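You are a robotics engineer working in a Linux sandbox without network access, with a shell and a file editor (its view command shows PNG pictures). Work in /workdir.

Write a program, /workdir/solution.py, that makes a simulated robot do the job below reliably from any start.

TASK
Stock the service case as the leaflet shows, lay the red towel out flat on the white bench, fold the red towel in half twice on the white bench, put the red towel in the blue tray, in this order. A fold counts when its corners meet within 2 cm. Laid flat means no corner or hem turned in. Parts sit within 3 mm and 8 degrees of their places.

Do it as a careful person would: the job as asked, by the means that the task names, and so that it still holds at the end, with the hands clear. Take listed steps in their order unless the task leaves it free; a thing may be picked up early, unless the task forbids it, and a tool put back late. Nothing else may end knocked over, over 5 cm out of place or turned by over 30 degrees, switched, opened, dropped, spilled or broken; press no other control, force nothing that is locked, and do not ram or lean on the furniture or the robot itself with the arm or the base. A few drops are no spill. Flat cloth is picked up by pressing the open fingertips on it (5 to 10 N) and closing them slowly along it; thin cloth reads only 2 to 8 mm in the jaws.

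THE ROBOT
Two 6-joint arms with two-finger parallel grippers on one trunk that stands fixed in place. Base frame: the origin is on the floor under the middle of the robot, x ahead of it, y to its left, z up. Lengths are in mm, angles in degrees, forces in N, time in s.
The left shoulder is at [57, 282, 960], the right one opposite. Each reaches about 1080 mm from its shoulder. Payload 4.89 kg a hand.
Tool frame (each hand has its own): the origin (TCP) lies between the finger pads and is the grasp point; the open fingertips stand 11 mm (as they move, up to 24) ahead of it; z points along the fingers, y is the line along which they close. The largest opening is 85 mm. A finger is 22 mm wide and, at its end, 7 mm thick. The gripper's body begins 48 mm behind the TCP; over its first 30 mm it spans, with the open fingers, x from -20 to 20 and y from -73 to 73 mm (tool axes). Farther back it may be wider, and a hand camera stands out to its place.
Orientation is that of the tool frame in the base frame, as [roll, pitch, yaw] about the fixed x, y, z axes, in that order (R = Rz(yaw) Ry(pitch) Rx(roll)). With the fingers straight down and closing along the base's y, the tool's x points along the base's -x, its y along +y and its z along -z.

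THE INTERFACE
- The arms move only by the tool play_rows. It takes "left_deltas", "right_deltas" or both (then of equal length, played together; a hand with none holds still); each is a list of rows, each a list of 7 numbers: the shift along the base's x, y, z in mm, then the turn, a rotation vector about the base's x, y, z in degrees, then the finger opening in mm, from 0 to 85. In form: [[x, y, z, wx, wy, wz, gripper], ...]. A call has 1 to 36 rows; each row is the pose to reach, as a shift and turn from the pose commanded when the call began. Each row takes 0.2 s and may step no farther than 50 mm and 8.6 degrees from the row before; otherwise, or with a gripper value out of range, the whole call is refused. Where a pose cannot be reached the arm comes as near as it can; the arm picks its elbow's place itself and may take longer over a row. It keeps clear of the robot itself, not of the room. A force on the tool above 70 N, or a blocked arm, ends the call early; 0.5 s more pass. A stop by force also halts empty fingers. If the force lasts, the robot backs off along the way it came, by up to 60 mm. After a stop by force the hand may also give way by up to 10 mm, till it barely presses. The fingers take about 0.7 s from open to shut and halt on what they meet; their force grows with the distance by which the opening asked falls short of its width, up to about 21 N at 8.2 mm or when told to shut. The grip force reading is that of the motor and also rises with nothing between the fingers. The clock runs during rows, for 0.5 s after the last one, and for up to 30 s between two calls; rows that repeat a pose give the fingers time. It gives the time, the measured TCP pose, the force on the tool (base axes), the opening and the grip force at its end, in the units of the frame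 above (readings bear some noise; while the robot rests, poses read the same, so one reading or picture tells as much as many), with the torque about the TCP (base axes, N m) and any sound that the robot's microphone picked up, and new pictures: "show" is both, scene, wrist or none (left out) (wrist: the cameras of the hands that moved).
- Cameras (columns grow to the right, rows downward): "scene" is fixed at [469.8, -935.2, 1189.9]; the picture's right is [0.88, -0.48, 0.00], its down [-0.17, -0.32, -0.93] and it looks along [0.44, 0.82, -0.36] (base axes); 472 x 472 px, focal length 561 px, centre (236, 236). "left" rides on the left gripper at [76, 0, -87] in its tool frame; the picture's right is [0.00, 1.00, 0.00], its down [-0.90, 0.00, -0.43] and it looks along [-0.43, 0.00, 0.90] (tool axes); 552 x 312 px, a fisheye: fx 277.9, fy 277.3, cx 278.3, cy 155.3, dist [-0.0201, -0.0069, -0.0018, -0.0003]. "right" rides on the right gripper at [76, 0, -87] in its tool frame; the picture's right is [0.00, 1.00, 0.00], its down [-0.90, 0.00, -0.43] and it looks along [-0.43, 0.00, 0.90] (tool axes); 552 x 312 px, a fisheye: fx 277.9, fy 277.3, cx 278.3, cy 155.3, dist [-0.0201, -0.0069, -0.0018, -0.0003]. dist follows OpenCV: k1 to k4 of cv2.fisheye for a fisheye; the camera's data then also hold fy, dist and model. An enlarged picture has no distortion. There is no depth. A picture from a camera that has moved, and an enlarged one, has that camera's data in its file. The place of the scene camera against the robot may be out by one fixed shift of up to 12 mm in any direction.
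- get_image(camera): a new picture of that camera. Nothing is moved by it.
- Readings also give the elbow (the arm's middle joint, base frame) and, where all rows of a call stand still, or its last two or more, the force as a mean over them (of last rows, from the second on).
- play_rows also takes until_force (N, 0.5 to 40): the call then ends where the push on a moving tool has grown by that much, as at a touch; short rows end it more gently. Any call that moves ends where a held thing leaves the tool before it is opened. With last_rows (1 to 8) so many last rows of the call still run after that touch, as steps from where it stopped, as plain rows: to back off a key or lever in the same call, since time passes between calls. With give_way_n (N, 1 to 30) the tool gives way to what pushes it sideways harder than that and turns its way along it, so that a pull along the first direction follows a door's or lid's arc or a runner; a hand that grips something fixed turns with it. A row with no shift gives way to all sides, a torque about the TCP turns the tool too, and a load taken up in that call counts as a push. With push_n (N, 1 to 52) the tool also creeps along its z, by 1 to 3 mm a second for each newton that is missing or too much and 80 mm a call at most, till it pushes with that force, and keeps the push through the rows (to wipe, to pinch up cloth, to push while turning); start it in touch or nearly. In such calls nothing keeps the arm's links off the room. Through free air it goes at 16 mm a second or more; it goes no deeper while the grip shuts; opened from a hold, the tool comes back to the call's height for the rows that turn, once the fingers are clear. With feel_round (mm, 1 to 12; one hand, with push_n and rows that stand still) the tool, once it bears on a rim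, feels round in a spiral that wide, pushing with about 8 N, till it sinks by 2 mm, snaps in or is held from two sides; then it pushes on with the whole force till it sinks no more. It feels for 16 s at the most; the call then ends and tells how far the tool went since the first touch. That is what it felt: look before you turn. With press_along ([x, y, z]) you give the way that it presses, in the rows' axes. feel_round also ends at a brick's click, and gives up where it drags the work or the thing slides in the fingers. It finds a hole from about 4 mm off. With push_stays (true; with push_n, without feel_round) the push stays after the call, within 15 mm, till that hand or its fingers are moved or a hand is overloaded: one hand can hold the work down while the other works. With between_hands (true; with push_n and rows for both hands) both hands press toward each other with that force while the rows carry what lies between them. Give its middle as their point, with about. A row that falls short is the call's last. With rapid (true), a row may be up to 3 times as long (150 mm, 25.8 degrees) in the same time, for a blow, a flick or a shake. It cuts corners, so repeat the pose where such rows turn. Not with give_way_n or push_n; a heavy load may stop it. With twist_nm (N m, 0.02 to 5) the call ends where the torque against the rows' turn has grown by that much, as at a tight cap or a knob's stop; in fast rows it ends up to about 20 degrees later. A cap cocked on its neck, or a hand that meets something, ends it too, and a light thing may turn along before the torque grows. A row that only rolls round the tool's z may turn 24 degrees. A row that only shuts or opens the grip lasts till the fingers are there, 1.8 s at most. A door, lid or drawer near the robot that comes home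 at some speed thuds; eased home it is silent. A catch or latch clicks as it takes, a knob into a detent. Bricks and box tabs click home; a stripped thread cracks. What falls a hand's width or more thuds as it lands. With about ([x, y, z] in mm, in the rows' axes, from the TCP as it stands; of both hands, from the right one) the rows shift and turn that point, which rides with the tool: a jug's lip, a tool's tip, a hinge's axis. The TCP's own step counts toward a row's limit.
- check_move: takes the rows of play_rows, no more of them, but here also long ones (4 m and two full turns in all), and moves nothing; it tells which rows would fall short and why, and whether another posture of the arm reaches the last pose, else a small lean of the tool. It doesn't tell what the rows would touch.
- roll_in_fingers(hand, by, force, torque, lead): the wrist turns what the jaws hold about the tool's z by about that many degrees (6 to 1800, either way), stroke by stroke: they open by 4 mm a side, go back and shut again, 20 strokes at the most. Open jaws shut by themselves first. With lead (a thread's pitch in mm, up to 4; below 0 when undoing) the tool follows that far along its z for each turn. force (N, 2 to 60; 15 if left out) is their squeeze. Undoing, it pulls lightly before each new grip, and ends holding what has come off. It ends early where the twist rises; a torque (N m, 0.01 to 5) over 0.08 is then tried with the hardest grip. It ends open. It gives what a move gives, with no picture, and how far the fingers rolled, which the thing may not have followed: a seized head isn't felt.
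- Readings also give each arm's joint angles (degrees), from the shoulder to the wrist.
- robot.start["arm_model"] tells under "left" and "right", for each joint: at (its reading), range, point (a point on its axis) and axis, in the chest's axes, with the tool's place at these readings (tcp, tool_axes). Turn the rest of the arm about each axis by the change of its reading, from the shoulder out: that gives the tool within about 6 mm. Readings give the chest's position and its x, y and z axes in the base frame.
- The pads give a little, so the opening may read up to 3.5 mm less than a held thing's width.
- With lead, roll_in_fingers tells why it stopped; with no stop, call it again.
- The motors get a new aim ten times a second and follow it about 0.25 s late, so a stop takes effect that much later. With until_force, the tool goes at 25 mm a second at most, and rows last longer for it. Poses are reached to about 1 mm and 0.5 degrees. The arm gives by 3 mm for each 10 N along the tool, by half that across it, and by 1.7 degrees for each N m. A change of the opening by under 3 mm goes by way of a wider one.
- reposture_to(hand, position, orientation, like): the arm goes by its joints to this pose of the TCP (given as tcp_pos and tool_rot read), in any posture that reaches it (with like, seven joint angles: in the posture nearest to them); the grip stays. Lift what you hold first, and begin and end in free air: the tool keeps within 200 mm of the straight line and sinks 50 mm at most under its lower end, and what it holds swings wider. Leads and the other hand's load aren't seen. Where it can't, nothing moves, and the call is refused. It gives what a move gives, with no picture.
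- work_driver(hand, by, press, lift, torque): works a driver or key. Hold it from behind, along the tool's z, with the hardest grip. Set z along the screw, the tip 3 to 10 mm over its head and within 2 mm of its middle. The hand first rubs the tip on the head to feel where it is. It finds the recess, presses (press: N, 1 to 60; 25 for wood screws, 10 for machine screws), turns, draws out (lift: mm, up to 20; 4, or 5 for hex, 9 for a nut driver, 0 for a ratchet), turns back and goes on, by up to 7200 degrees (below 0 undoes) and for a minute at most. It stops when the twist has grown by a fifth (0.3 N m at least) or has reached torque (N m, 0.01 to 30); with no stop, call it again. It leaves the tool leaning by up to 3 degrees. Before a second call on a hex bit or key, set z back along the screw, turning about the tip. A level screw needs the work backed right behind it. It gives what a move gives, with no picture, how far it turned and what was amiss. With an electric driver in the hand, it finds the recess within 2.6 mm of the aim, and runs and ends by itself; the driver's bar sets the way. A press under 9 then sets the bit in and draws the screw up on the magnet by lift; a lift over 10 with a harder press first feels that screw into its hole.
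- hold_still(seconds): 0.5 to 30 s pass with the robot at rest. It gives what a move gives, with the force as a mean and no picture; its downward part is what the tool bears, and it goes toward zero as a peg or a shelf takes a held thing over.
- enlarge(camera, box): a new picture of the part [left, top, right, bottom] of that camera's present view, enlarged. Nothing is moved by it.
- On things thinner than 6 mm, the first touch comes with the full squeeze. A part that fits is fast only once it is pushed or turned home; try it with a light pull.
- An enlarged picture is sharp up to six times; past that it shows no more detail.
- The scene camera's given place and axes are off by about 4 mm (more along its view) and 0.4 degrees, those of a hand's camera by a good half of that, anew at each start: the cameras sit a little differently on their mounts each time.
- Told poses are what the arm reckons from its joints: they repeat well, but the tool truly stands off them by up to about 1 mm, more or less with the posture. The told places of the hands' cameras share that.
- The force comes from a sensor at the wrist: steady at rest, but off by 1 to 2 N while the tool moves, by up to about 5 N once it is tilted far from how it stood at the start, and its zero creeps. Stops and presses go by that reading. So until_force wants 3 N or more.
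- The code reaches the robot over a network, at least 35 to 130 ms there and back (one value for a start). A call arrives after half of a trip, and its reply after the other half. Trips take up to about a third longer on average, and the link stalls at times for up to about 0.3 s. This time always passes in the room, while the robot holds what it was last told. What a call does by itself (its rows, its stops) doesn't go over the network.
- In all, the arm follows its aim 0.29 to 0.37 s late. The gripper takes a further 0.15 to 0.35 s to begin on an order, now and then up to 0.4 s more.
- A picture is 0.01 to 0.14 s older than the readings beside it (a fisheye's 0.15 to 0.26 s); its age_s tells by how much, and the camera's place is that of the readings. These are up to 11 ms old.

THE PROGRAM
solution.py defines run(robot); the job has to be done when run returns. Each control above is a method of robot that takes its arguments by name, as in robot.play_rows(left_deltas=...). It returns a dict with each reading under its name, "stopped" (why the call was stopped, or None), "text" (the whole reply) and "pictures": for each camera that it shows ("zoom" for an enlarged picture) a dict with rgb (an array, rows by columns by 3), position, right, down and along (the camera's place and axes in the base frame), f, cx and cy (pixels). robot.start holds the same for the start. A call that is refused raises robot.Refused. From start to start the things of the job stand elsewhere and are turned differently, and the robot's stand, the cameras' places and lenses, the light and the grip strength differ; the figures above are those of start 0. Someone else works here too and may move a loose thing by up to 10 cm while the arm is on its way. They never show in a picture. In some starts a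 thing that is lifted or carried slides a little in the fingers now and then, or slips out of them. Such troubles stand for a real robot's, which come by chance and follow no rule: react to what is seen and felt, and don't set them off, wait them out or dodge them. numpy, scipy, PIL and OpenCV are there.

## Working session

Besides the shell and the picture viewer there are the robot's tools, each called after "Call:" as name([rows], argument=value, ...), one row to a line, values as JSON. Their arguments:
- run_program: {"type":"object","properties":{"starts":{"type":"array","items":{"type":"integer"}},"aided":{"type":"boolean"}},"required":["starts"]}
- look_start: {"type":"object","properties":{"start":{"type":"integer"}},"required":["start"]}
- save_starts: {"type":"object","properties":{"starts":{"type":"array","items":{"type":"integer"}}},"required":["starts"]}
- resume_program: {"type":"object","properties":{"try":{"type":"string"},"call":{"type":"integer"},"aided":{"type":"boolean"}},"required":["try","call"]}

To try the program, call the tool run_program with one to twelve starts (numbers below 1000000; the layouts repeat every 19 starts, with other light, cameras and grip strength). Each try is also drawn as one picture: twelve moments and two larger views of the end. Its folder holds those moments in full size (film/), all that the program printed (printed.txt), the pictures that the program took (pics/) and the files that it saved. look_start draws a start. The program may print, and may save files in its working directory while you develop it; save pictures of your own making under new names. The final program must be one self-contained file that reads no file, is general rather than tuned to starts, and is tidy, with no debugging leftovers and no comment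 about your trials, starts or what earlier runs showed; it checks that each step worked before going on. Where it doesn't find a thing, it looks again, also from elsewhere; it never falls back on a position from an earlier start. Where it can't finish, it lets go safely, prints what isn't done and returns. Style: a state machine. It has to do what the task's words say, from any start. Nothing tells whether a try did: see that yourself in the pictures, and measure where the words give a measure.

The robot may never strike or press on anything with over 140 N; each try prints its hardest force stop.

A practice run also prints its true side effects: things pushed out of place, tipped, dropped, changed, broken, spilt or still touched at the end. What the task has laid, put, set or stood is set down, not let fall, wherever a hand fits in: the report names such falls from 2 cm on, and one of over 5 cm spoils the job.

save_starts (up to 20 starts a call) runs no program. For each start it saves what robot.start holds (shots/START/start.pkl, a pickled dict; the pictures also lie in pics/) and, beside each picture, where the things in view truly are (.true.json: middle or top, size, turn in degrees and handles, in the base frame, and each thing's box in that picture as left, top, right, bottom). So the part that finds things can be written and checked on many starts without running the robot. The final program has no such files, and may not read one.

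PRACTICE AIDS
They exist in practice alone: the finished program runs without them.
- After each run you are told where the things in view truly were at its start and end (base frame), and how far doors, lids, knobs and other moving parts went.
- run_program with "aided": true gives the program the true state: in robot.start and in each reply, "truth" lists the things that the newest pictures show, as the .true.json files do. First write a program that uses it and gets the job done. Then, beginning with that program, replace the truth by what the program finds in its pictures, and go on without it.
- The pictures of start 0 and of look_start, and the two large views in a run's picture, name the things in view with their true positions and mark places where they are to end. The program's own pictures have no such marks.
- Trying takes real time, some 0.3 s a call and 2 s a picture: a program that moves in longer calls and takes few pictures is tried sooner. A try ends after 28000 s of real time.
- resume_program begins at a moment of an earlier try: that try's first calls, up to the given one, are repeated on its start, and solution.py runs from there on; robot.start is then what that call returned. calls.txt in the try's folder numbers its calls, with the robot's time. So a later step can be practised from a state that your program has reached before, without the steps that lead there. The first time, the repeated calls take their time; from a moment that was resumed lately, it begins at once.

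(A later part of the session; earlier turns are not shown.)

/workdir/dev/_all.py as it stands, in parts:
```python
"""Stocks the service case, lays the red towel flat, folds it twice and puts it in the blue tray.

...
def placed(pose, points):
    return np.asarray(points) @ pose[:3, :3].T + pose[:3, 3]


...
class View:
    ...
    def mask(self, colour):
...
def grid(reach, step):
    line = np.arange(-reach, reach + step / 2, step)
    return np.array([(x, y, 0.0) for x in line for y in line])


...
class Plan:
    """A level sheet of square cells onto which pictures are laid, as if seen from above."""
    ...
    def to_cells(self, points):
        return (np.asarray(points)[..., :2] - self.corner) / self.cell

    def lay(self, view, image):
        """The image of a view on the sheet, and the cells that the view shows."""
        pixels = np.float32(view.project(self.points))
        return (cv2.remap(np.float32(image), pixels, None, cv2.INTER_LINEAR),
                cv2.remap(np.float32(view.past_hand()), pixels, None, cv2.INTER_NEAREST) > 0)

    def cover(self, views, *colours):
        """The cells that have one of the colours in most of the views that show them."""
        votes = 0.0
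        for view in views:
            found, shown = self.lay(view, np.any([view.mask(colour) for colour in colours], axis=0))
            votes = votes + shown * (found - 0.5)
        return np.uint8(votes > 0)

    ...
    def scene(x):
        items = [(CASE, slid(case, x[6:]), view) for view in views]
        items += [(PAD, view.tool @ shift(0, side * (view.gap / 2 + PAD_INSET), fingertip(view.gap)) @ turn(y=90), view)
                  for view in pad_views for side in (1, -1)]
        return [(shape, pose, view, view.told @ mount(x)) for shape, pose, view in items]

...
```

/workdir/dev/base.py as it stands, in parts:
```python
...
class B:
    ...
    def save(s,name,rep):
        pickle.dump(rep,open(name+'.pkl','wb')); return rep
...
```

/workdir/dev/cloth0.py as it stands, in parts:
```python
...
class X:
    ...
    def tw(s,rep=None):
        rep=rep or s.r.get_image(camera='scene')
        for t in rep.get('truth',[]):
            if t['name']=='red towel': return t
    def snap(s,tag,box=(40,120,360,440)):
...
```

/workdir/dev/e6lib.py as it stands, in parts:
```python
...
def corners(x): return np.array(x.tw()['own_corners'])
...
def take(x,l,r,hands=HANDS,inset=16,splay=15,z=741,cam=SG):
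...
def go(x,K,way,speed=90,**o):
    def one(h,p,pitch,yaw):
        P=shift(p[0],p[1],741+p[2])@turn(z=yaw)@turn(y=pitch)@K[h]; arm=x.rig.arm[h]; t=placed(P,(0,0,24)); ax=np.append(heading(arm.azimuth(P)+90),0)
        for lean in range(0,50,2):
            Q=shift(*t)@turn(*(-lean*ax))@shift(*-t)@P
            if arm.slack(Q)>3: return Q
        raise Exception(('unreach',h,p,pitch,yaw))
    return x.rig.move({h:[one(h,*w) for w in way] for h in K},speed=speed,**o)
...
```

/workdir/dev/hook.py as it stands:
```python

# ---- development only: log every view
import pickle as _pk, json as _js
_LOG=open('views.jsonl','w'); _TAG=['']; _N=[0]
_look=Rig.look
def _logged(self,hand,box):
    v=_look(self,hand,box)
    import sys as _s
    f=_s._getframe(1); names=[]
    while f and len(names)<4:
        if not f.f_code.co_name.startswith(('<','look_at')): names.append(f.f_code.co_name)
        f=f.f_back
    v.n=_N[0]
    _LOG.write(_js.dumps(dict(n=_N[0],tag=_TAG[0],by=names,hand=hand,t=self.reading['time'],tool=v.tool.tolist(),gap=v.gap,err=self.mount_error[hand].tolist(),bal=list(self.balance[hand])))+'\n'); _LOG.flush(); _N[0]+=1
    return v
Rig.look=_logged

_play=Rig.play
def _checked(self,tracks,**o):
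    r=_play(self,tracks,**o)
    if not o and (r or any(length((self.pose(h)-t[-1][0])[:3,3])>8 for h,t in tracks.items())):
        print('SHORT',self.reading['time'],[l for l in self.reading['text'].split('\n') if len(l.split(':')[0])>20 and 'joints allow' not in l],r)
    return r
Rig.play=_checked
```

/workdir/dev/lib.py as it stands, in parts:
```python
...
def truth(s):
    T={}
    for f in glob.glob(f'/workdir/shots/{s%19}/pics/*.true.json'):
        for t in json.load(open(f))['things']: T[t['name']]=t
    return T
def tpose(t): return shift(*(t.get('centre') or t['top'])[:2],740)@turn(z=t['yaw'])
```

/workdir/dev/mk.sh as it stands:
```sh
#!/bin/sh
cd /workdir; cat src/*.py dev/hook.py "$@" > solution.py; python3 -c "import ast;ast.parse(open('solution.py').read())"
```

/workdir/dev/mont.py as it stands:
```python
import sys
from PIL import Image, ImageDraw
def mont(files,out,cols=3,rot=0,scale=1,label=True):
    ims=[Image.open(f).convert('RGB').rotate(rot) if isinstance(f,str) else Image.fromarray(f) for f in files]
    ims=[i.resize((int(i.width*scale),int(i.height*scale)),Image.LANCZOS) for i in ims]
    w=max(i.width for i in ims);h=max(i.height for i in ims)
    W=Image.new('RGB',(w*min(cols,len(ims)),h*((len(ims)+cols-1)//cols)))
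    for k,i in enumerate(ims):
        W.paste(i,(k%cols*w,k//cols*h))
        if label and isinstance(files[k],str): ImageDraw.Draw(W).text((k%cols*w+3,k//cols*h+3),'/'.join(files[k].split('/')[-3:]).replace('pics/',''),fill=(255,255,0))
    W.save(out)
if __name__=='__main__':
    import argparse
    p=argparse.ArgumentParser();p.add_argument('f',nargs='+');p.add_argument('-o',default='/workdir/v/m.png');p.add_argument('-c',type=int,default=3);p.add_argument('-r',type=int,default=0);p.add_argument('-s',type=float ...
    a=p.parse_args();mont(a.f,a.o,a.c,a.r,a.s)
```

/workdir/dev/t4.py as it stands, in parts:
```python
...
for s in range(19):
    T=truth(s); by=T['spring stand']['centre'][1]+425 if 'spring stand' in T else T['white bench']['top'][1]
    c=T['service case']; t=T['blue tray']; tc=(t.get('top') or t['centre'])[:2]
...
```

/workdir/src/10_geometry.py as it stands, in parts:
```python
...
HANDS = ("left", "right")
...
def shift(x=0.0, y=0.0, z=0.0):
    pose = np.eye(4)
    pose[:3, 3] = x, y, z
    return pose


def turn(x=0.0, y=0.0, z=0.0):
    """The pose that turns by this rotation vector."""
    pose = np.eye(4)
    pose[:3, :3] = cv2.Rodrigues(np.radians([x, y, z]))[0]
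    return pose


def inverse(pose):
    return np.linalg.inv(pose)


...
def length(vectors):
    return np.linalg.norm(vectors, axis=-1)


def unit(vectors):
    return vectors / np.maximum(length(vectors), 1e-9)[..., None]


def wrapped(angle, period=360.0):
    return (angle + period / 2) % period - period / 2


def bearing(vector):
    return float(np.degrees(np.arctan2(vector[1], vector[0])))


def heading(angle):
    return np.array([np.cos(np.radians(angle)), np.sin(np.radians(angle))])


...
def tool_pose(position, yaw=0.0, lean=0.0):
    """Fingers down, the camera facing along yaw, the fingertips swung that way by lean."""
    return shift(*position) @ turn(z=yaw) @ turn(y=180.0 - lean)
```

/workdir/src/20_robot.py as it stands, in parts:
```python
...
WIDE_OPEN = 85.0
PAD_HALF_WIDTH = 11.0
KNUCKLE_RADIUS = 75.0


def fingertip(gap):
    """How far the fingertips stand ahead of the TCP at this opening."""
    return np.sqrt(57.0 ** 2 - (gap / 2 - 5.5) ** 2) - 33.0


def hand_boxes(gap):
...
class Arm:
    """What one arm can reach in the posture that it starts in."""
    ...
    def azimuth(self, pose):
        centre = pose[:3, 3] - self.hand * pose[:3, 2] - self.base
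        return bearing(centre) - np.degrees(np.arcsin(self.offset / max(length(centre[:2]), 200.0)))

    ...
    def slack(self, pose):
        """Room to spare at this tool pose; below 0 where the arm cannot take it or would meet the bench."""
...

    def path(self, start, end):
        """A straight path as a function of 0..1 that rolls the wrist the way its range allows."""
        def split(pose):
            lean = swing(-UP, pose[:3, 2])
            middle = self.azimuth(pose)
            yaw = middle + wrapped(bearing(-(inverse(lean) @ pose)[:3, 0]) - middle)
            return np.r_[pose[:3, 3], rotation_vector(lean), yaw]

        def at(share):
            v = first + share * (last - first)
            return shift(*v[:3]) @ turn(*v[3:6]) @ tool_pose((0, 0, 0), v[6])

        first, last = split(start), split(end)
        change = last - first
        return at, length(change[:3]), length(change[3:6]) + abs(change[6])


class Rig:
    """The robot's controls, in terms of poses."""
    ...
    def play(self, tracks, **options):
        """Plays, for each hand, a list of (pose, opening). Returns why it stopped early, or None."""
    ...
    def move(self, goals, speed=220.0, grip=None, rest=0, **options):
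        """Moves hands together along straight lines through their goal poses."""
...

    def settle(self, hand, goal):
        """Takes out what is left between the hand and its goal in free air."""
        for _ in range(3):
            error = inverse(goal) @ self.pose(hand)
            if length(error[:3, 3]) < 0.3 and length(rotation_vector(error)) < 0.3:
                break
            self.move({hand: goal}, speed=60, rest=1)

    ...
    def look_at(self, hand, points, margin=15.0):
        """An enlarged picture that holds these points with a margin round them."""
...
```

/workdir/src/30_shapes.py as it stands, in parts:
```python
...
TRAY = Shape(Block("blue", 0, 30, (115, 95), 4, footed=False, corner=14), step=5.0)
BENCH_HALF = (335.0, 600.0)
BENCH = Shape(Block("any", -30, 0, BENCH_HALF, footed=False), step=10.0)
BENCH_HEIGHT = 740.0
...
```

View /workdir/v/m.png

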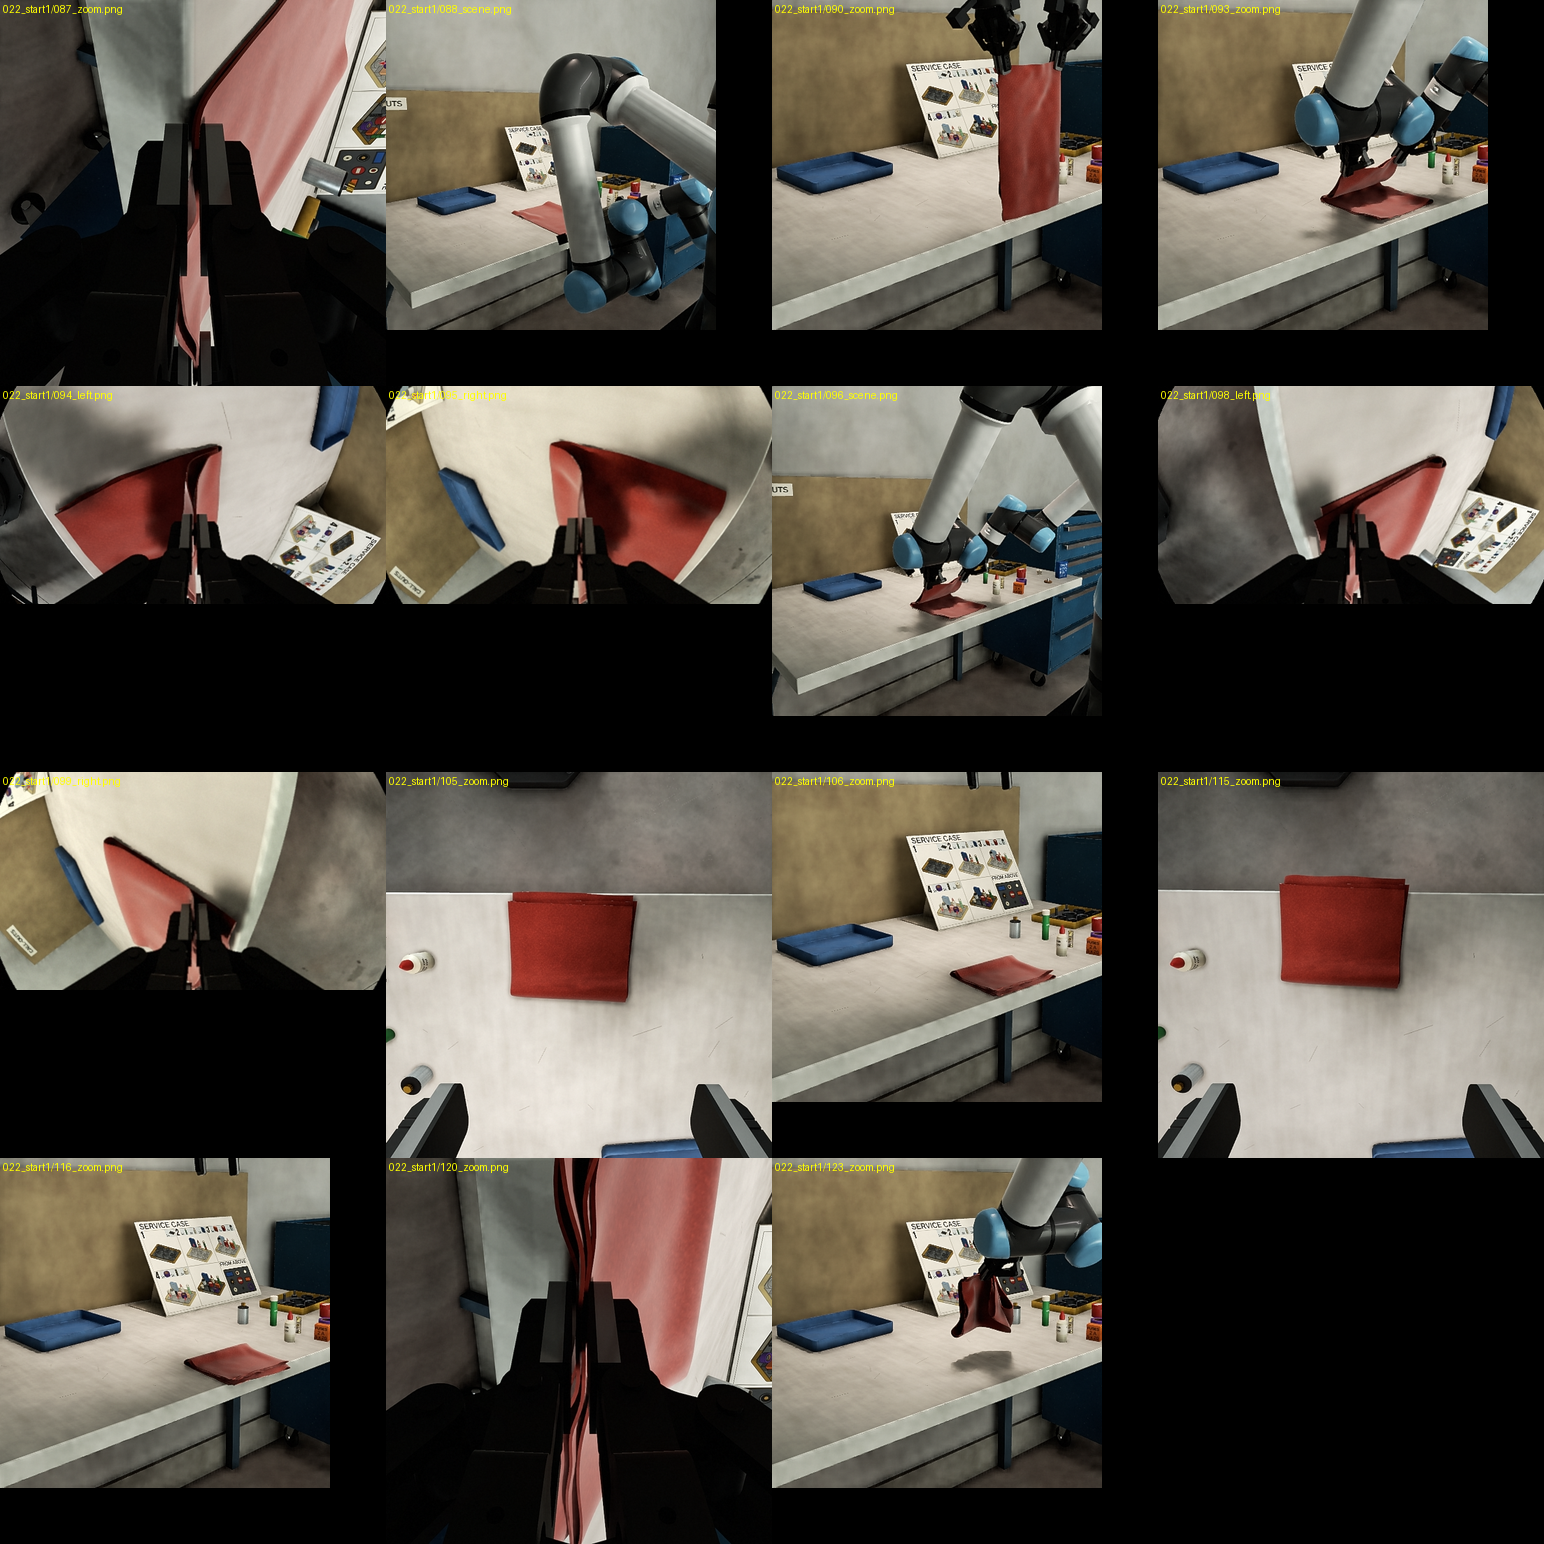

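```bash
cd /workdir && cat > dev/layouts.py <<'EOF'
from lib import *
ims=[]
for s in range(19):
    T=truth(s); im=np.full((240,400,3),60,np.uint8)
    def P(p): p=np.asarray(p); return np.int32(np.stack([200-p[...,1]*.27,235-(p[...,0]-520)*.27],-1))
    def rect(t,h,c): cv2.fillPoly(im,[P(placed(tpose(t),[(a*h[0],b*h[1],0) for a,b in((1,1),(1,-1),(-1,-1),(-1,1))]))],c)
    rect(T['white bench'],(610,345),(230,230,230)); 
    if 'service case' in T: rect(T['service case'],(103,78),(180,140,0))
    if 'blue tray' in T: rect(T['blue tray'],(115,95),(0,60,200))
    cv2.circle(im,tuple(map(int,P((655,T['white bench']['top'][1]-425)))),4,(255,120,0),-1)
    cv2.circle(im,tuple(map(int,P(T['red towel']['centre']))),30,(200,0,0),-1)
    cv2.rectangle(im,tuple(map(int,P((605,150)))),tuple(map(int,P((955,-150)))),(0,160,0))
    cv2.putText(im,str(s),(5,20),0,.7,(255,255,0),2); ims.append(im)
ims.append(0*ims[0])
Image.fromarray(np.vstack([np.hstack(ims[i:i+4]) for i in range(0,20,4)])).save('v/m.png')
EOF
python3 dev/layouts.py
```

```text
Traceback (most recent call last):
  File "/workdir/dev/layouts.py", line 7, in <module>
    rect(T['white bench'],(610,345),(230,230,230));
         ~^^^^^^^^^^^^^^^
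KeyError: 'white bench'
```

View /workdir/v/m.png

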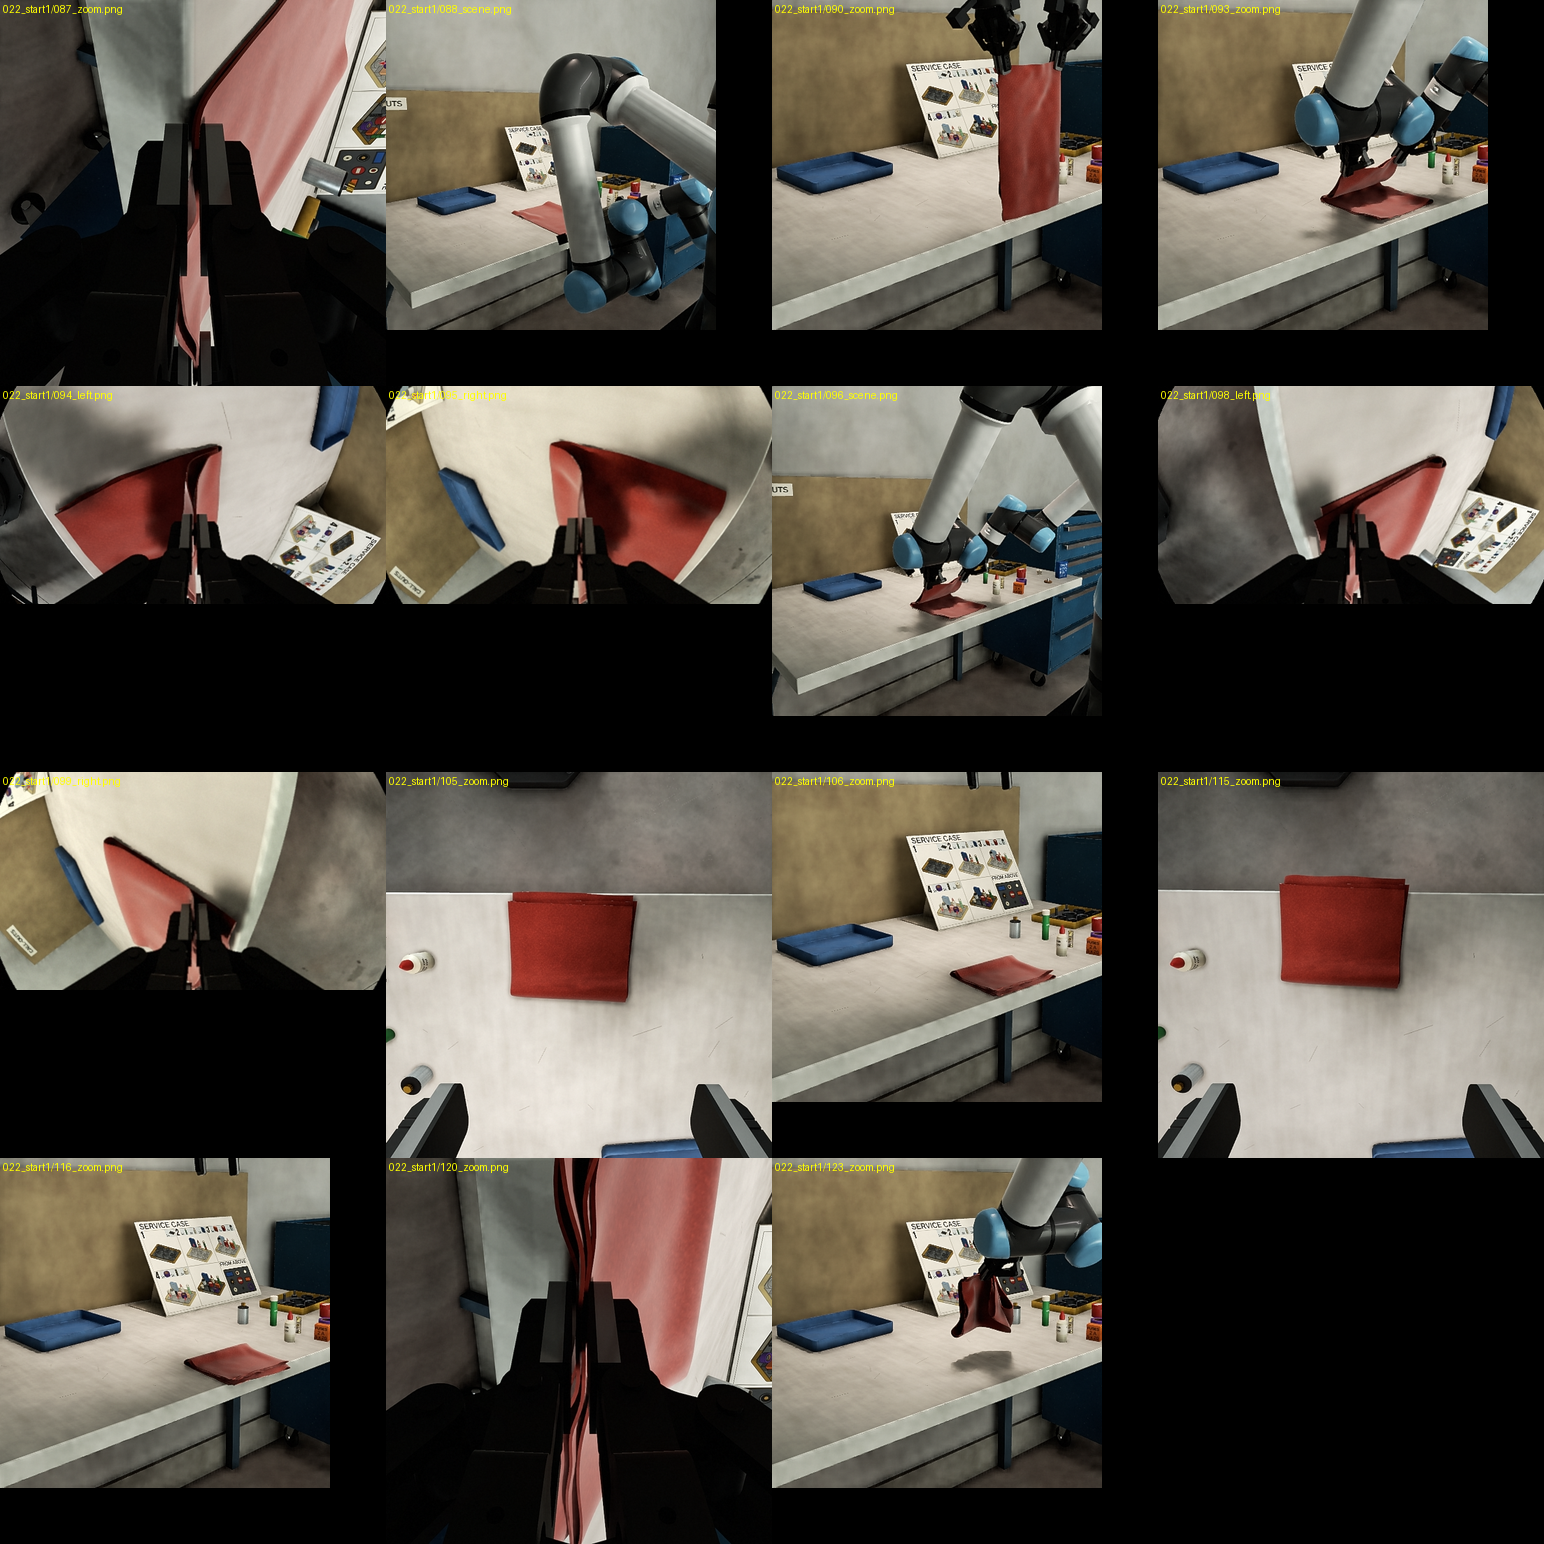

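```bash
cd /workdir && sed -i "s/'white bench'/'white bench top'/g" dev/layouts.py && python3 dev/layouts.py && python3 -c "
from PIL import Image
im=Image.open('/workdir/v/m.png'); im.resize((1200,900)).save('/workdir/v/m.png')"
```

```text
Traceback (most recent call last):
  File "/workdir/dev/layouts.py", line 7, in <module>
    rect(T['white bench top'],(610,345),(230,230,230));
         ~^^^^^^^^^^^^^^^^^^^
KeyError: 'white bench top'
```

```bash
cd /workdir && python3 - <<'EOF'
import sys; sys.path.insert(0,'dev')
from lib import *
for s in range(19):
    T=truth(s); g=lambda n,k='centre': (list(map(int,(T[n].get('centre') or T[n]['top'])[:2])),int(T[n]['yaw'])) if n in T else None
    print(s,g('white bench'),g('spring stand'),g('service case'),g('blue tray'),g('red towel'))
EOF
```

```text
Traceback (most recent call last):
  File "<stdin>", line 5, in <module>
  File "<stdin>", line 4, in <lambda>
KeyError: 'yaw'
```

```bash
cd /workdir && python3 - <<'EOF'
import sys; sys.path.insert(0,'dev')
from lib import *
for s in range(19):
    T=truth(s); g=lambda n,k='centre': (list(map(int,(T[n].get('centre') or T[n]['top'])[:2])),int(T[n].get('yaw',0))) if n in T else None
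    print(s,g('white bench'),g('spring stand'),g('service case'),g('blue tray'),g('red towel'))
EOF
sed -i "s/rect(T\['white bench top'\],(610,345),(230,230,230));/by=T['white bench']['top'][1] if 'white bench' in T else T['spring stand']['centre'][1]+425; rect(dict(top=(945,by),yaw=-90),(610,345),(230,230,230))/; s/T\['white bench top'\]\['top'\]\[1\]/by/" dev/layouts.py; python3 dev/layouts.py && python3 -c "
from PIL import Image
im=Image.open('/workdir/v/m.png'); im.resize((1200,900)).save('/workdir/v/m.png')"
```

```text
0 ([945, 50], -90) ([655, -375], 0) ([961, -314], -79) ([1090, 406], -107) ([759, 352], 0)
1 ([945, 50], -90) ([655, -375], 0) ([914, -401], 98) ([1107, 302], -85) ([751, 323], 0)
2 ([945, -50], -90) ([655, -475], 0) ([938, -344], -61) ([995, 208], -73) ([735, 224], 0)
3 ([945, -50], -90) ([655, -475], 0) ([913, -366], -88) ([1066, 171], -103) ([745, 343], 0)
4 ([945, 50], -90) ([655, -375], 0) ([973, -327], -90) ([990, 341], -97) ([744, 381], 0)
5 ([945, 150], -90) ([655, -275], 0) ([927, -224], 4) ([1109, 449], -84) ([752, 443], 0)
6 ([945, 50], -90) ([655, -375], 0) ([967, -349], 90) ([1097, 399], -119) ([757, 378], 0)
7 ([945, -50], -90) ([655, -475], 0) ([930, -302], -99) ([1008, 332], -112) ([752, 257], 0)
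8 ([945, 50], -90) ([655, -375], 0) ([956, -264], 83) ([994, 432], -95) ([717, 402], 0)
9 ([945, 50], -90) ([655, -375], 0) ([943, -306], -176) ([1051, 266], -107) ([756, 342], 0)
10 ([945, -50], -90) ([655, -475], 0) ([878, -457], -15) ([1102, 252], -58) ([755, 332], 0)
11 ([945, -100], -90) ([655, -525], 0) ([928, -350], -67) ([973, 114], -101) ([722, 265], 0)
12 None ([655, -525], 0) ([957, -478], -85) ([1062, 197], -109) ([746, 271], 0)
13 ([945, 50], -90) ([655, -375], 0) ([938, -231], 175) ([1051, 384], -76) ([761, 425], 0)
14 ([945, -50], -90) ([655, -475], 0) ([929, -284], -91) ([1068, 282], -109) ([739, 311], 0)
15 ([945, -50], -90) ([655, -475], 0) ([936, -394], -74) ([1011, 193], -83) ([740, 305], 0)
16 ([945, 50], -90) ([655, -375], 0) ([923, -286], -83) ([1088, 272], -67) ([728, 368], 0)
17 ([945, 50], -90) ([655, -375], 0) ([955, -374], -101) ([1040, 411], -105) ([723, 400], 0)
18 None ([655, -375], 0) ([896, -84], 91) ([1003, 287], -76) ([749, 323], 0)
```

View /workdir/v/m.png

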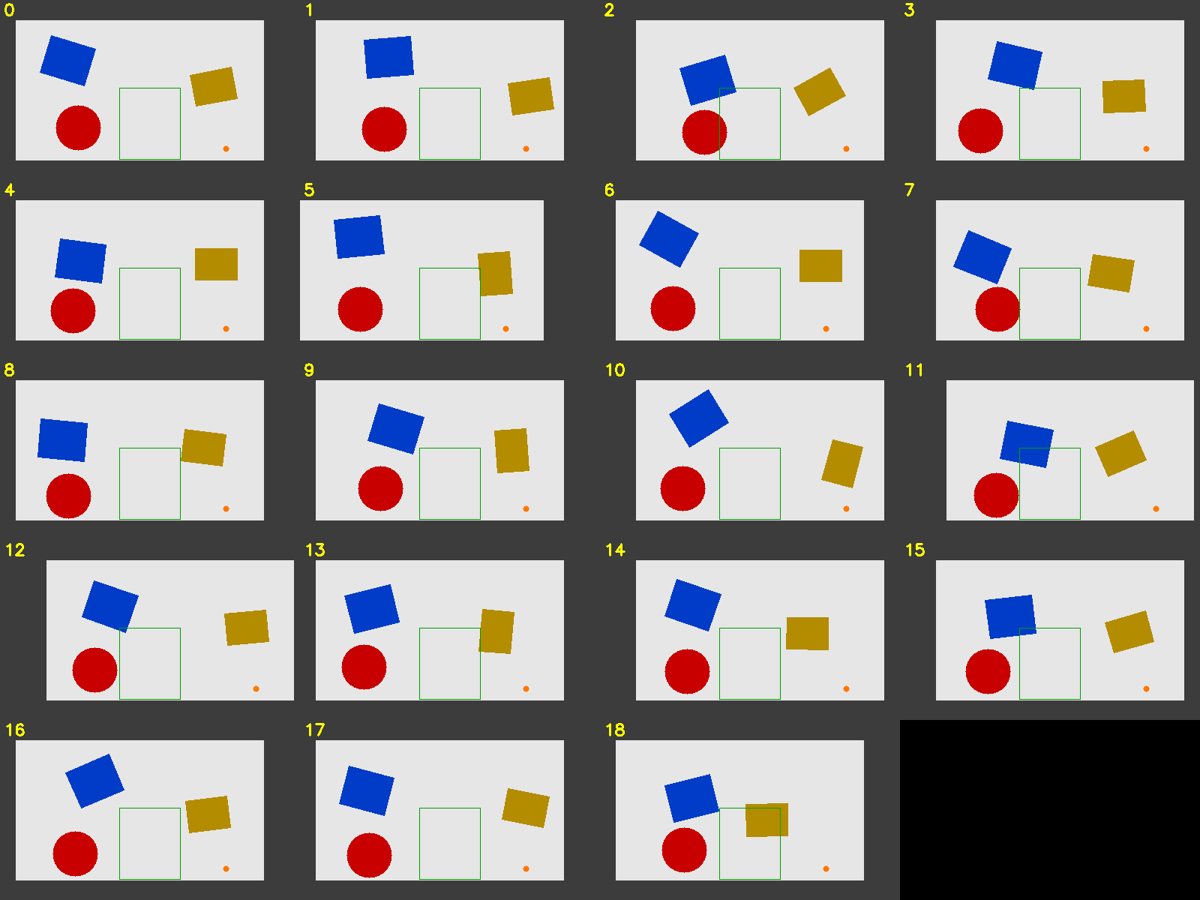

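```bash
cd /workdir && python3 - <<'EOF'
import re
p='src/20_robot.py'; s=open(p).read()
s=s.replace('''KNUCKLE_RADIUS = 75.0

''','''KNUCKLE_RADIUS = 75.0
SIDE = {"left": 1, "right": -1}


class Trouble(Exception):
    """A step did not go as planned."""

''')
s=s.replace('''    def path(self, start, end):''','''    def reaching(self, tips, gap=0.0, level=False):
        """The tool pose for this pose of the fingertips, leant outward as far as the reach needs; else None.

        With level, it leans only about the line along which the fingers close.
        """
        axis = np.append(heading(self.azimuth(tips) + 90), 0)
        if level:
            axis = tips[:3, 1] * np.sign(tips[:3, 1] @ axis)
        for lean in range(0, 32 if level else 52, 2):
            pose = turn_about(tips[:3, 3], -lean * axis) @ tips @ shift(z=-fingertip(gap))
            if self.slack(pose) > 3:
                return pose
        return None

    def path(self, start, end):''')
s=s.replace('''    def settle(self, hand, goal):''','''    def go(self, goals, speed=220.0, grip=None, rest=0):
        """A move through free air, which has to arrive."""
        stopped = self.move(goals, speed, grip, rest)
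        for hand, poses in goals.items():
            if stopped or length((self.pose(hand) - np.reshape(poses, (-1, 4, 4))[-1])[:3, 3]) > 8:
                raise Trouble(stopped or f"the {hand} hand did not get where it was sent")

    def raised(self, hand, pose, height):
        """The pose lifted to at least this height, drawn toward the shoulder as far as the reach needs."""
        arm, pose = self.arm[hand], shift(z=max(height - pose[2, 3], 0)) @ pose
        inward = unit(arm.base[:2] - pose[:2, 3])
        nearer = (shift(*(inward * way)) @ pose for way in range(0, 300, 4))
        return next((near for near in nearer if arm.slack(near) > 2), pose)

    def travel(self, goals, height, grip=None, speed=220.0):
        """Rises to a height, crosses over and comes down to the goals."""
        self.go({hand: [self.raised(hand, self.pose(hand), height), self.raised(hand, goal, height), goal]
                 for hand, goal in goals.items()}, speed, grip, rest=1)

    def park(self, hand):
        goal = tool_pose((520, SIDE[hand] * 470, 1050))
        if length((self.pose(hand) - goal)[:3, 3]) > 20:
            self.travel({hand: goal}, BENCH_HEIGHT + 170)

    def settle(self, hand, goal):''')
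open(p,'w').write(s)
p='src/10_geometry.py'; s=open(p).read()
s=s.replace('''def inverse(pose):''','''def turn_about(point, vector):
    return shift(*point) @ turn(*vector) @ shift(*-np.asarray(point))


def inverse(pose):''')
open(p,'w').write(s)
p='src/30_shapes.py'; s=open(p).read()
s=s.replace("(335.0, 600.0)","(345.0, 610.0)")
open(p,'w').write(s)
EOF
cat > src/70_outline.py <<'EOF'
# ---------------------------------------------------------------- seeing the towel

TOWEL_SIDES = np.array([297.0, 350.0])


@dataclass
class Tip:
    """A place where the towel's outline juts out."""
    point: np.ndarray
    inward: float    # bearing from there into the cloth
    blunt: float     # how much is missing to a sharp point
    quality: float   # 1 for a true corner that lies flat, toward 0 for anything else


class Outline:
    """The patch that the towel covers on the bench, from what two cameras show of it."""

    def __init__(self, plan, covers):
        both, either = np.uint8(np.all(covers, 0)), np.uint8(np.any(covers, 0))
        points = max(plan.patches(both, 0), key=lambda patch: cv2.contourArea(np.float32(patch)))[::-1]
        points = ndimage.gaussian_filter1d(points, 1.2, axis=0, mode="wrap")
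        way = np.r_[0, np.cumsum(length(np.diff(points, axis=0)))]
        self.points = np.stack([np.interp(np.arange(way[-1]), way, column) for column in points.T], 1)
        self.area = cv2.contourArea(np.float32(self.points))
        self.middle = self.points.mean(0)
        cells = np.round(plan.to_cells(self.points)).astype(int)
        self.parallax = cv2.distanceTransform(either, cv2.DIST_L2, 3)[cells[:, 1], cells[:, 0]] * plan.cell
        self.yaw = wrapped(cv2.minAreaRect(np.float32(self.points))[2], 90)
        # Counterclockwise: near right, far right, far left, near left.
        self.corner_indices = [int((self.points @ heading(self.yaw + a)).argmax()) for a in (-135, -45, 45, 135)]
        self.corners = self.points[self.corner_indices]
        self.sides = length(np.roll(self.corners, -1, 0) - self.corners)

    def tip(self, index):
        """Judges the outline round one of its points by the straight lines that run toward it."""
        middles, directions, crooked = [], [], 0.0
        for sense in (1, -1):
            run = self.points.take(index + sense * np.arange(14, 56), 0, mode="wrap")
            _, spread, axes = np.linalg.svd(run - run.mean(0), full_matrices=False)
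            middles.append(run.mean(0))
            directions.append(axes[0] * np.sign(axes[0] @ (run[-1] - run[0])))
            crooked += spread[1] / np.sqrt(len(run))
        angle = (bearing(directions[1]) - bearing(directions[0])) % 360
        along = np.linalg.lstsq(np.stack([directions[0], -directions[1]], 1), middles[1] - middles[0], rcond=None)[0]
        blunt = length(self.points - (middles[0] + along[0] * directions[0])).min()
        lifted = self.parallax.take(index + np.arange(-20, 21), mode="wrap").mean()
        faults = np.array([(angle - 90) / 18, blunt / 7, crooked / 3, lifted / 7])
        return Tip(self.points[index], bearing(directions[0]) + angle / 2, blunt, 1 / (1 + faults @ faults))

    def tips(self):
        ahead, behind = (np.roll(self.points, -step, 0) - self.points for step in (18, -18))
        angle = np.degrees(np.arctan2(behind[:, 1], behind[:, 0]) - np.arctan2(ahead[:, 1], ahead[:, 0])) % 360
        sharpest = (angle == ndimage.minimum_filter1d(angle, 51, mode="wrap")) & (angle < 145)
        return [self.tip(index) for index in np.flatnonzero(sharpest)]

    def dent(self, side):
        """How far the outline falls short of the straight line from one corner to the next."""
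        first, last = self.corner_indices[side], self.corner_indices[(side + 1) % 4]
        run = self.points.take(np.arange(first, first + (last - first) % len(self.points) + 1), 0, mode="wrap")
        return ((run - run[0]) @ heading(bearing(run[-1] - run[0]) + 90)).max()


EOF
cat > src/80_towel.py <<'EOF'
# ---------------------------------------------------------------- handling the towel

OVERHANG = 23.0     # how far a hem is slid past the bench's edge to be taken
EDGE_GAP = 5.0      # between the bench's edge and the fingertips that take it
SCOOP_PITCH = 30.0


class Towel:
    """Moves that spread, fold and carry the towel."""

    def __init__(self, rig, scene):
        self.rig, self.scene = rig, scene
        self.edge, self.level = scene.bench[0, 3] - BENCH_HALF[0], scene.bench[2, 3]
        self.lane = scene.towel[1]    # y of the middle of the place where the towel is worked on
        self.holds = {}               # for each hand, the pose of its fingertips in the frame of the held hem

    def look(self):
        """Looks at the towel with both hands raised. Returns its outline."""
        rig = self.rig
        for _ in range(3):
            middle = np.array([self.edge + 175, self.scene.towel[1], self.level + 2])
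            goals = {hand: tool_pose((self.edge + 70, side * max(side * middle[1] + 190, -40), self.level + 360), 0, 3)
                     for hand, side in SIDE.items()}
            rig.travel(goals, self.level + 150, WIDE_OPEN)
            plan = Plan(middle, np.array([250, 300]), middle[2], 1.0)
            covers = []
            for hand in HANDS:
                view = rig.look_at(hand, middle + grid(1, 1) * (215, 265, 0), 0)
                red, shown = plan.lay(view, view.mask("red"))
                covers.append(np.where(shown, red, np.nan))
            covers = np.nan_to_num(np.where(np.isnan(covers), covers[::-1], covers)) > 0.5
            if not plan.patches(np.uint8(covers.all(0)), 6000):
                break
            outline = Outline(plan, covers)
            self.scene.towel = outline.middle
            if np.abs(outline.points[:, 1] - middle[1]).max() < 260:
                return outline
        raise Trouble("the towel is not where it was")

    def pressing_pose(self, hand, point, yaw, gap, height=2.0, tilt=np.eye(4)):
        """The tool pose with both fingertips just over the bench round a point; None if out of reach."""
        pose = self.rig.arm[hand].reaching(shift(*point, self.level) @ tilt @ tool_pose((0, 0, 0), yaw), gap, True)
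        if pose is None:
            return None
        tips = [(x, y, fingertip(gap)) for x in (-PAD_HALF_WIDTH, PAD_HALF_WIDTH) for y in (-gap / 2 - 7, gap / 2 + 7)]
        return shift(z=self.level + height - placed(pose, tips)[:, 2].min()) @ pose

    def come_down(self, poses, gap):
        for hand in set(HANDS) - set(poses):
            self.rig.park(hand)
        self.rig.travel({hand: shift(z=25) @ pose for hand, pose in poses.items()}, self.level + 130, gap)
        self.rig.go(poses, speed=50)

    def slide(self, spots, yaw, pivot, goal, angle, gap=WIDE_OPEN):
        """Presses on the cloth at spots and slides it so that the pivot comes to the goal, turned by the angle."""
        steps = int((length(goal - pivot) + 2.5 * abs(angle)) / 7) + 5
        tracks = {hand: [] for hand in spots}
        for share, (hand, spot) in itertools.product(np.linspace(0, 1, steps), spots.items()):
            point = pivot + share * (goal - pivot) + turn(z=share * angle)[:2, :2] @ (spot - pivot)
            tracks[hand].append((self.pressing_pose(hand, point, yaw + share * angle, gap, 5.0), gap))
            if tracks[hand][-1][0] is None:
                raise Trouble("the towel is out of reach")
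        self.come_down({hand: track[0][0] for hand, track in tracks.items()}, gap)
        for first in range(0, steps, 28):
            self.rig.play({hand: [(shift(z=self.rig.pose(hand)[2, 3] - track[first][0][2, 3]) @ pose, gap)
                                  for pose, _ in track[:1] * 6 * (first == 0) + (track + track[-1:])[first:first + 29]]
                           for hand, track in tracks.items()}, push_n=4)
        self.rig.go({hand: shift(z=40) @ self.rig.pose(hand) for hand in spots}, speed=100)

    def bring_to_edge(self, outline, side, spots, yaw):
        """Slides the towel until one side hangs over the bench's edge. Returns the new outline."""
        left, right = outline.corners[side], outline.corners[(side + 1) % 4]
        angle = wrapped(90 - bearing(left - right))
        depth = (outline.middle - (left + right) / 2) @ heading(-angle)
        self.slide(spots, yaw, outline.middle, np.array([self.edge - OVERHANG + depth, outline.middle[1]]), angle)
        return self.look()

    def overhanging_hem(self, outline):
        """The ends of the hem that hangs over the edge, for each hand."""
        near = outline.points[np.abs(outline.points[:, 0] - self.edge) < 8]
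        ends = {}
        for hand, side in SIDE.items():
            y = side * (side * near[:, 1]).max()
            ends[hand] = np.array([outline.points[np.abs(outline.points[:, 1] - y) < 35, 0].min(), y])
        return ends

    def scoop(self, places, splay):
        """Takes the overhanging hem at these y, one finger coming up from below."""
        middle = np.mean(list(places.values()))
        self.holds = {hand: shift(y=y - middle) @ turn(z=-SIDE[hand] * splay) @ turn(y=90) @ turn(z=SIDE[hand] * 90)
                      for hand, y in places.items()}

        def lower_finger_at(hand, back, height, gap):
            tips = shift(self.edge - EDGE_GAP - back, middle, self.level + height) @ turn(y=SCOOP_PITCH) @ self.holds[hand]
            return tips @ shift(0, np.sign(tips[2, 1]) * gap / 2, -fingertip(gap))

        rig, gap = self.rig, 60
        for hand in set(HANDS) - set(places):
            rig.park(hand)
        rig.go({hand: [lower_finger_at(hand, 35, z, gap) for z in (60, -38)] for hand in places}, grip=gap)
        rig.go({hand: [lower_finger_at(hand, 0, z, gap) for z in (-38, -1)] for hand in places}, speed=50)
        rig.play({hand: [(lower_finger_at(hand, 0, -1, g), g) for g in [*np.linspace(50, 0, 6), 0, 0, 0, 0, 0]]
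                  for hand in places})
        self.check_held()
        return middle

    def check_held(self):
        if any(self.rig.gap(hand) < 0.5 for hand in self.holds):
            raise Trouble("the towel is not in the fingers")

    def carry(self, way, speed=90.0, rest=0):
        """Takes the held hem through stations: x, y, height over the bench, pitch, yaw."""
        goals = {hand: [self.rig.arm[hand].reaching(shift(x, y, self.level + z) @ turn(z=yaw) @ turn(y=pitch) @ hold)
                        for x, y, z, pitch, yaw in way] for hand, hold in self.holds.items()}
        if any(pose is None for poses in goals.values() for pose in poses):
            raise Trouble("the towel cannot be taken that far")
        self.rig.go(goals, speed, rest=rest)
        self.check_held()

    def slip_out(self, gap=22.0):
        """Lifts the upper finger and draws the lower one out from under the hem."""
        rig = self.rig
        tips = {hand: rig.pose(hand) @ shift(z=fingertip(0)) for hand in self.holds}
        rig.play({hand: [(pose @ shift(0, np.sign(pose[2, 1]) * g / 2, -fingertip(g)), g)
                         for g in (gap / 2, gap, gap, gap, gap)] for hand, pose in tips.items()})
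        rig.go({hand: rig.pose(hand) @ shift(z=-45) for hand in tips}, speed=100)
        self.holds = {}

    def bottom_corner(self, hand, expected):
        """Where a corner of the part that already lies on the bench is."""
        middle = np.append(expected, self.level + 2)
        plan = Plan(middle, 60.0, middle[2], 1.0)
        patches = plan.patches(plan.cover([self.rig.look_at(hand, middle, 70)], "red"), 300)
        if not patches:
            raise Trouble("the lower corner of the fold is not to be seen")
        points = max(patches, key=len)
        return points[(points @ (-1, SIDE[hand])).argmax()]

    def fold(self, outline, depth):
        """Lifts the towel by its overhanging hem, lays half of it down and brings the hem back over that half."""
        ends = self.overhanging_hem(outline)
        width = ends["left"][1] - ends["right"][1]
        y = self.scoop({hand: end[1] - SIDE[hand] * 17 for hand, end in ends.items()}, 15)
        start = self.edge + 45
        self.carry([(self.edge + 12, y, 50, 35, 0), (self.edge + 100, y, 0.55 * depth, 70, 0),
                    (self.edge + 160, y, depth + 12, 85, 0), (start - 45, y, depth, 85, 0)], rest=4)
        self.carry([(start + 25, y, depth - 36, 85, 0), (start + depth / 2 + 35, y, depth / 2 - 30, 85, 0),
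                    (start + depth / 4 + 8, y, depth / 4, 60, 0)], speed=70, rest=1)
        targets = {}
        for hand, side in SIDE.items():
            in_jaws = np.clip(self.edge - EDGE_GAP - ends[hand][0], OVERHANG - EDGE_GAP - 3, 30)
            targets[hand] = self.bottom_corner(hand, (start - 15, y + side * width / 2)) + (in_jaws - 2, 0)
        middle, yaw = (targets["left"] + targets["right"]) / 2, bearing(targets["left"] - targets["right"]) - 90
        log("fold", ends, targets)
        self.carry([(*middle, 13, 48, yaw)], speed=60, rest=1)
        self.slip_out()

    def fold_first(self, outline):
        right, _, _, left = outline.corners
        ahead, across = heading(outline.yaw), heading(outline.yaw + 90)
        spots = {"left": left + 48 * ahead - 58 * across, "right": right + 48 * ahead + 58 * across}
        self.fold(self.bring_to_edge(outline, 3, spots, outline.yaw), outline.sides[[0, 2]].mean())

    def fold_second(self, outline):
        """Turns the strip end-on to the edge, the nearer arm taking the far end, and folds it."""
        depth = outline.sides[[1, 3]].mean()
        spots = {hand: outline.middle + side * (depth / 2 - 42) * heading(outline.yaw + 90) for hand, side in SIDE.items()}
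        self.open_side = 1 if outline.middle[1] > 0 else -1
        self.fold(self.bring_to_edge(outline, 1 - self.open_side, spots, outline.yaw), depth)

    def put_in_tray(self, outline):
        rig, tray = self.rig, self.scene.tray
        hand = "left" if tray[1, 3] > 0 else "right"
        depth = outline.sides[[0, 2]].mean()
        ends = self.overhanging_hem(self.bring_to_edge(outline, 3, {hand: outline.middle - (20, 0)}, outline.yaw))
        offset = self.open_side * ((ends["left"][1] - ends["right"][1]) / 2 - 62)
        y = self.scoop({hand: (ends["left"][1] + ends["right"][1]) / 2 + offset}, 0)
        yaw = wrapped(bearing(tray[:3, 1]), 180)

        def over_tray(ahead, height, pitch):
            return (*(tray[:2, 3] + ahead * heading(yaw) + offset * heading(yaw + 90)), height, pitch, yaw)

        self.carry([(self.edge + 10, y, 55, 30, 0), (self.edge + 90, y, depth + 45, 45, 0)])
        self.carry([over_tray(20, depth + 40, 25)], rest=2); snap("over")
        self.carry([over_tray(40, depth - 25, 25)], speed=50, rest=2); snap("touch")
        self.carry([over_tray(-10, depth / 2, 35)], speed=50); snap("half")
        self.carry([over_tray(22 - depth / 2, 22, 42)], speed=50); snap("down")
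        self.slip_out(16)


EOF
cat >> dev/hook.py <<'EOF'

_RIG=[None]; _DBG=open('log.txt','w')
np.set_printoptions(precision=1,suppress=True,linewidth=200,legacy='1.25')
_init0=Rig.__init__
def _init1(self,robot): _init0(self,robot); _RIG[0]=self
Rig.__init__=_init1
def log(*a):
    print(_RIG[0].reading['time'] if _RIG[0] else 0,'v%d'%_N[0],*[round(float(x),2) if isinstance(x,(float,np.floating)) else x for x in a],file=_DBG,flush=True)
def snap(tag,box=(0,120,320,440)):
    r=_RIG[0].robot.enlarge(camera='scene',box=list(box))
    t=[t for t in r.get('truth',[]) if t['name']=='red towel']
    log(tag,t and (str(np.int_(t[0]['own_corners']).tolist()).replace(' ',''),t[0]['lies_open']),[_RIG[0].gap(h) for h in HANDS])
EOF
cat > dev/e8.py <<'EOF'
class S: pass
def show(o): log('outline',o.corners.ravel(),o.sides,o.area,[round(o.tip(i).blunt,1) for i in o.corner_indices],[round(o.tip(i).quality,2) for i in o.corner_indices],[round(o.dent(i),1) for i in range(4)]); snap('true'); return o
_l=Towel.look
Towel.look=lambda s: show(_l(s))
def run(robot):
    rig=Rig(robot); s=S(); s.bench=shift(945,50,740); s.tray=shift(1107,302,740)@turn(z=-85); s.towel=np.array([780,150])
    t=Towel(rig,s); t.fold_first(t.look()); t.fold_second(t.look()); t.put_in_tray(t.look()); rig.park('left'); snap('end')
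EOF
dev/mk.sh dev/resume.py dev/e8.py; python3 - <<'EOF'
import sys; sys.path.insert(0,'/workdir/dev')
from lib import *
st=pickle.load(open('/workdir/shots/1/start.pkl','rb')); a=Arm(st['arm_model']['left'],np.array(st['chest position']))
for z in (22,75,125,190):
  print(z,[max([x for x in range(900,1300,2) if a.slack(shift(x,330,740+z)@turn(y=p)@turn(y=90)@turn(z=90)@shift(z=-24))>3] or [0]) for p in (10,15,20,25,30,35,40,45,50,60)])
EOF
```

```text
22 [0, 0, 0, 0, 0, 1136, 1132, 1126, 1116, 1090]
75 [0, 0, 0, 1144, 1146, 1142, 1138, 1130, 1118, 1090]
125 [0, 1144, 1150, 1150, 1150, 1146, 1138, 1130, 1118, 1086]
190 [1146, 1152, 1154, 1154, 1152, 1146, 1136, 1124, 1110, 1076]
```

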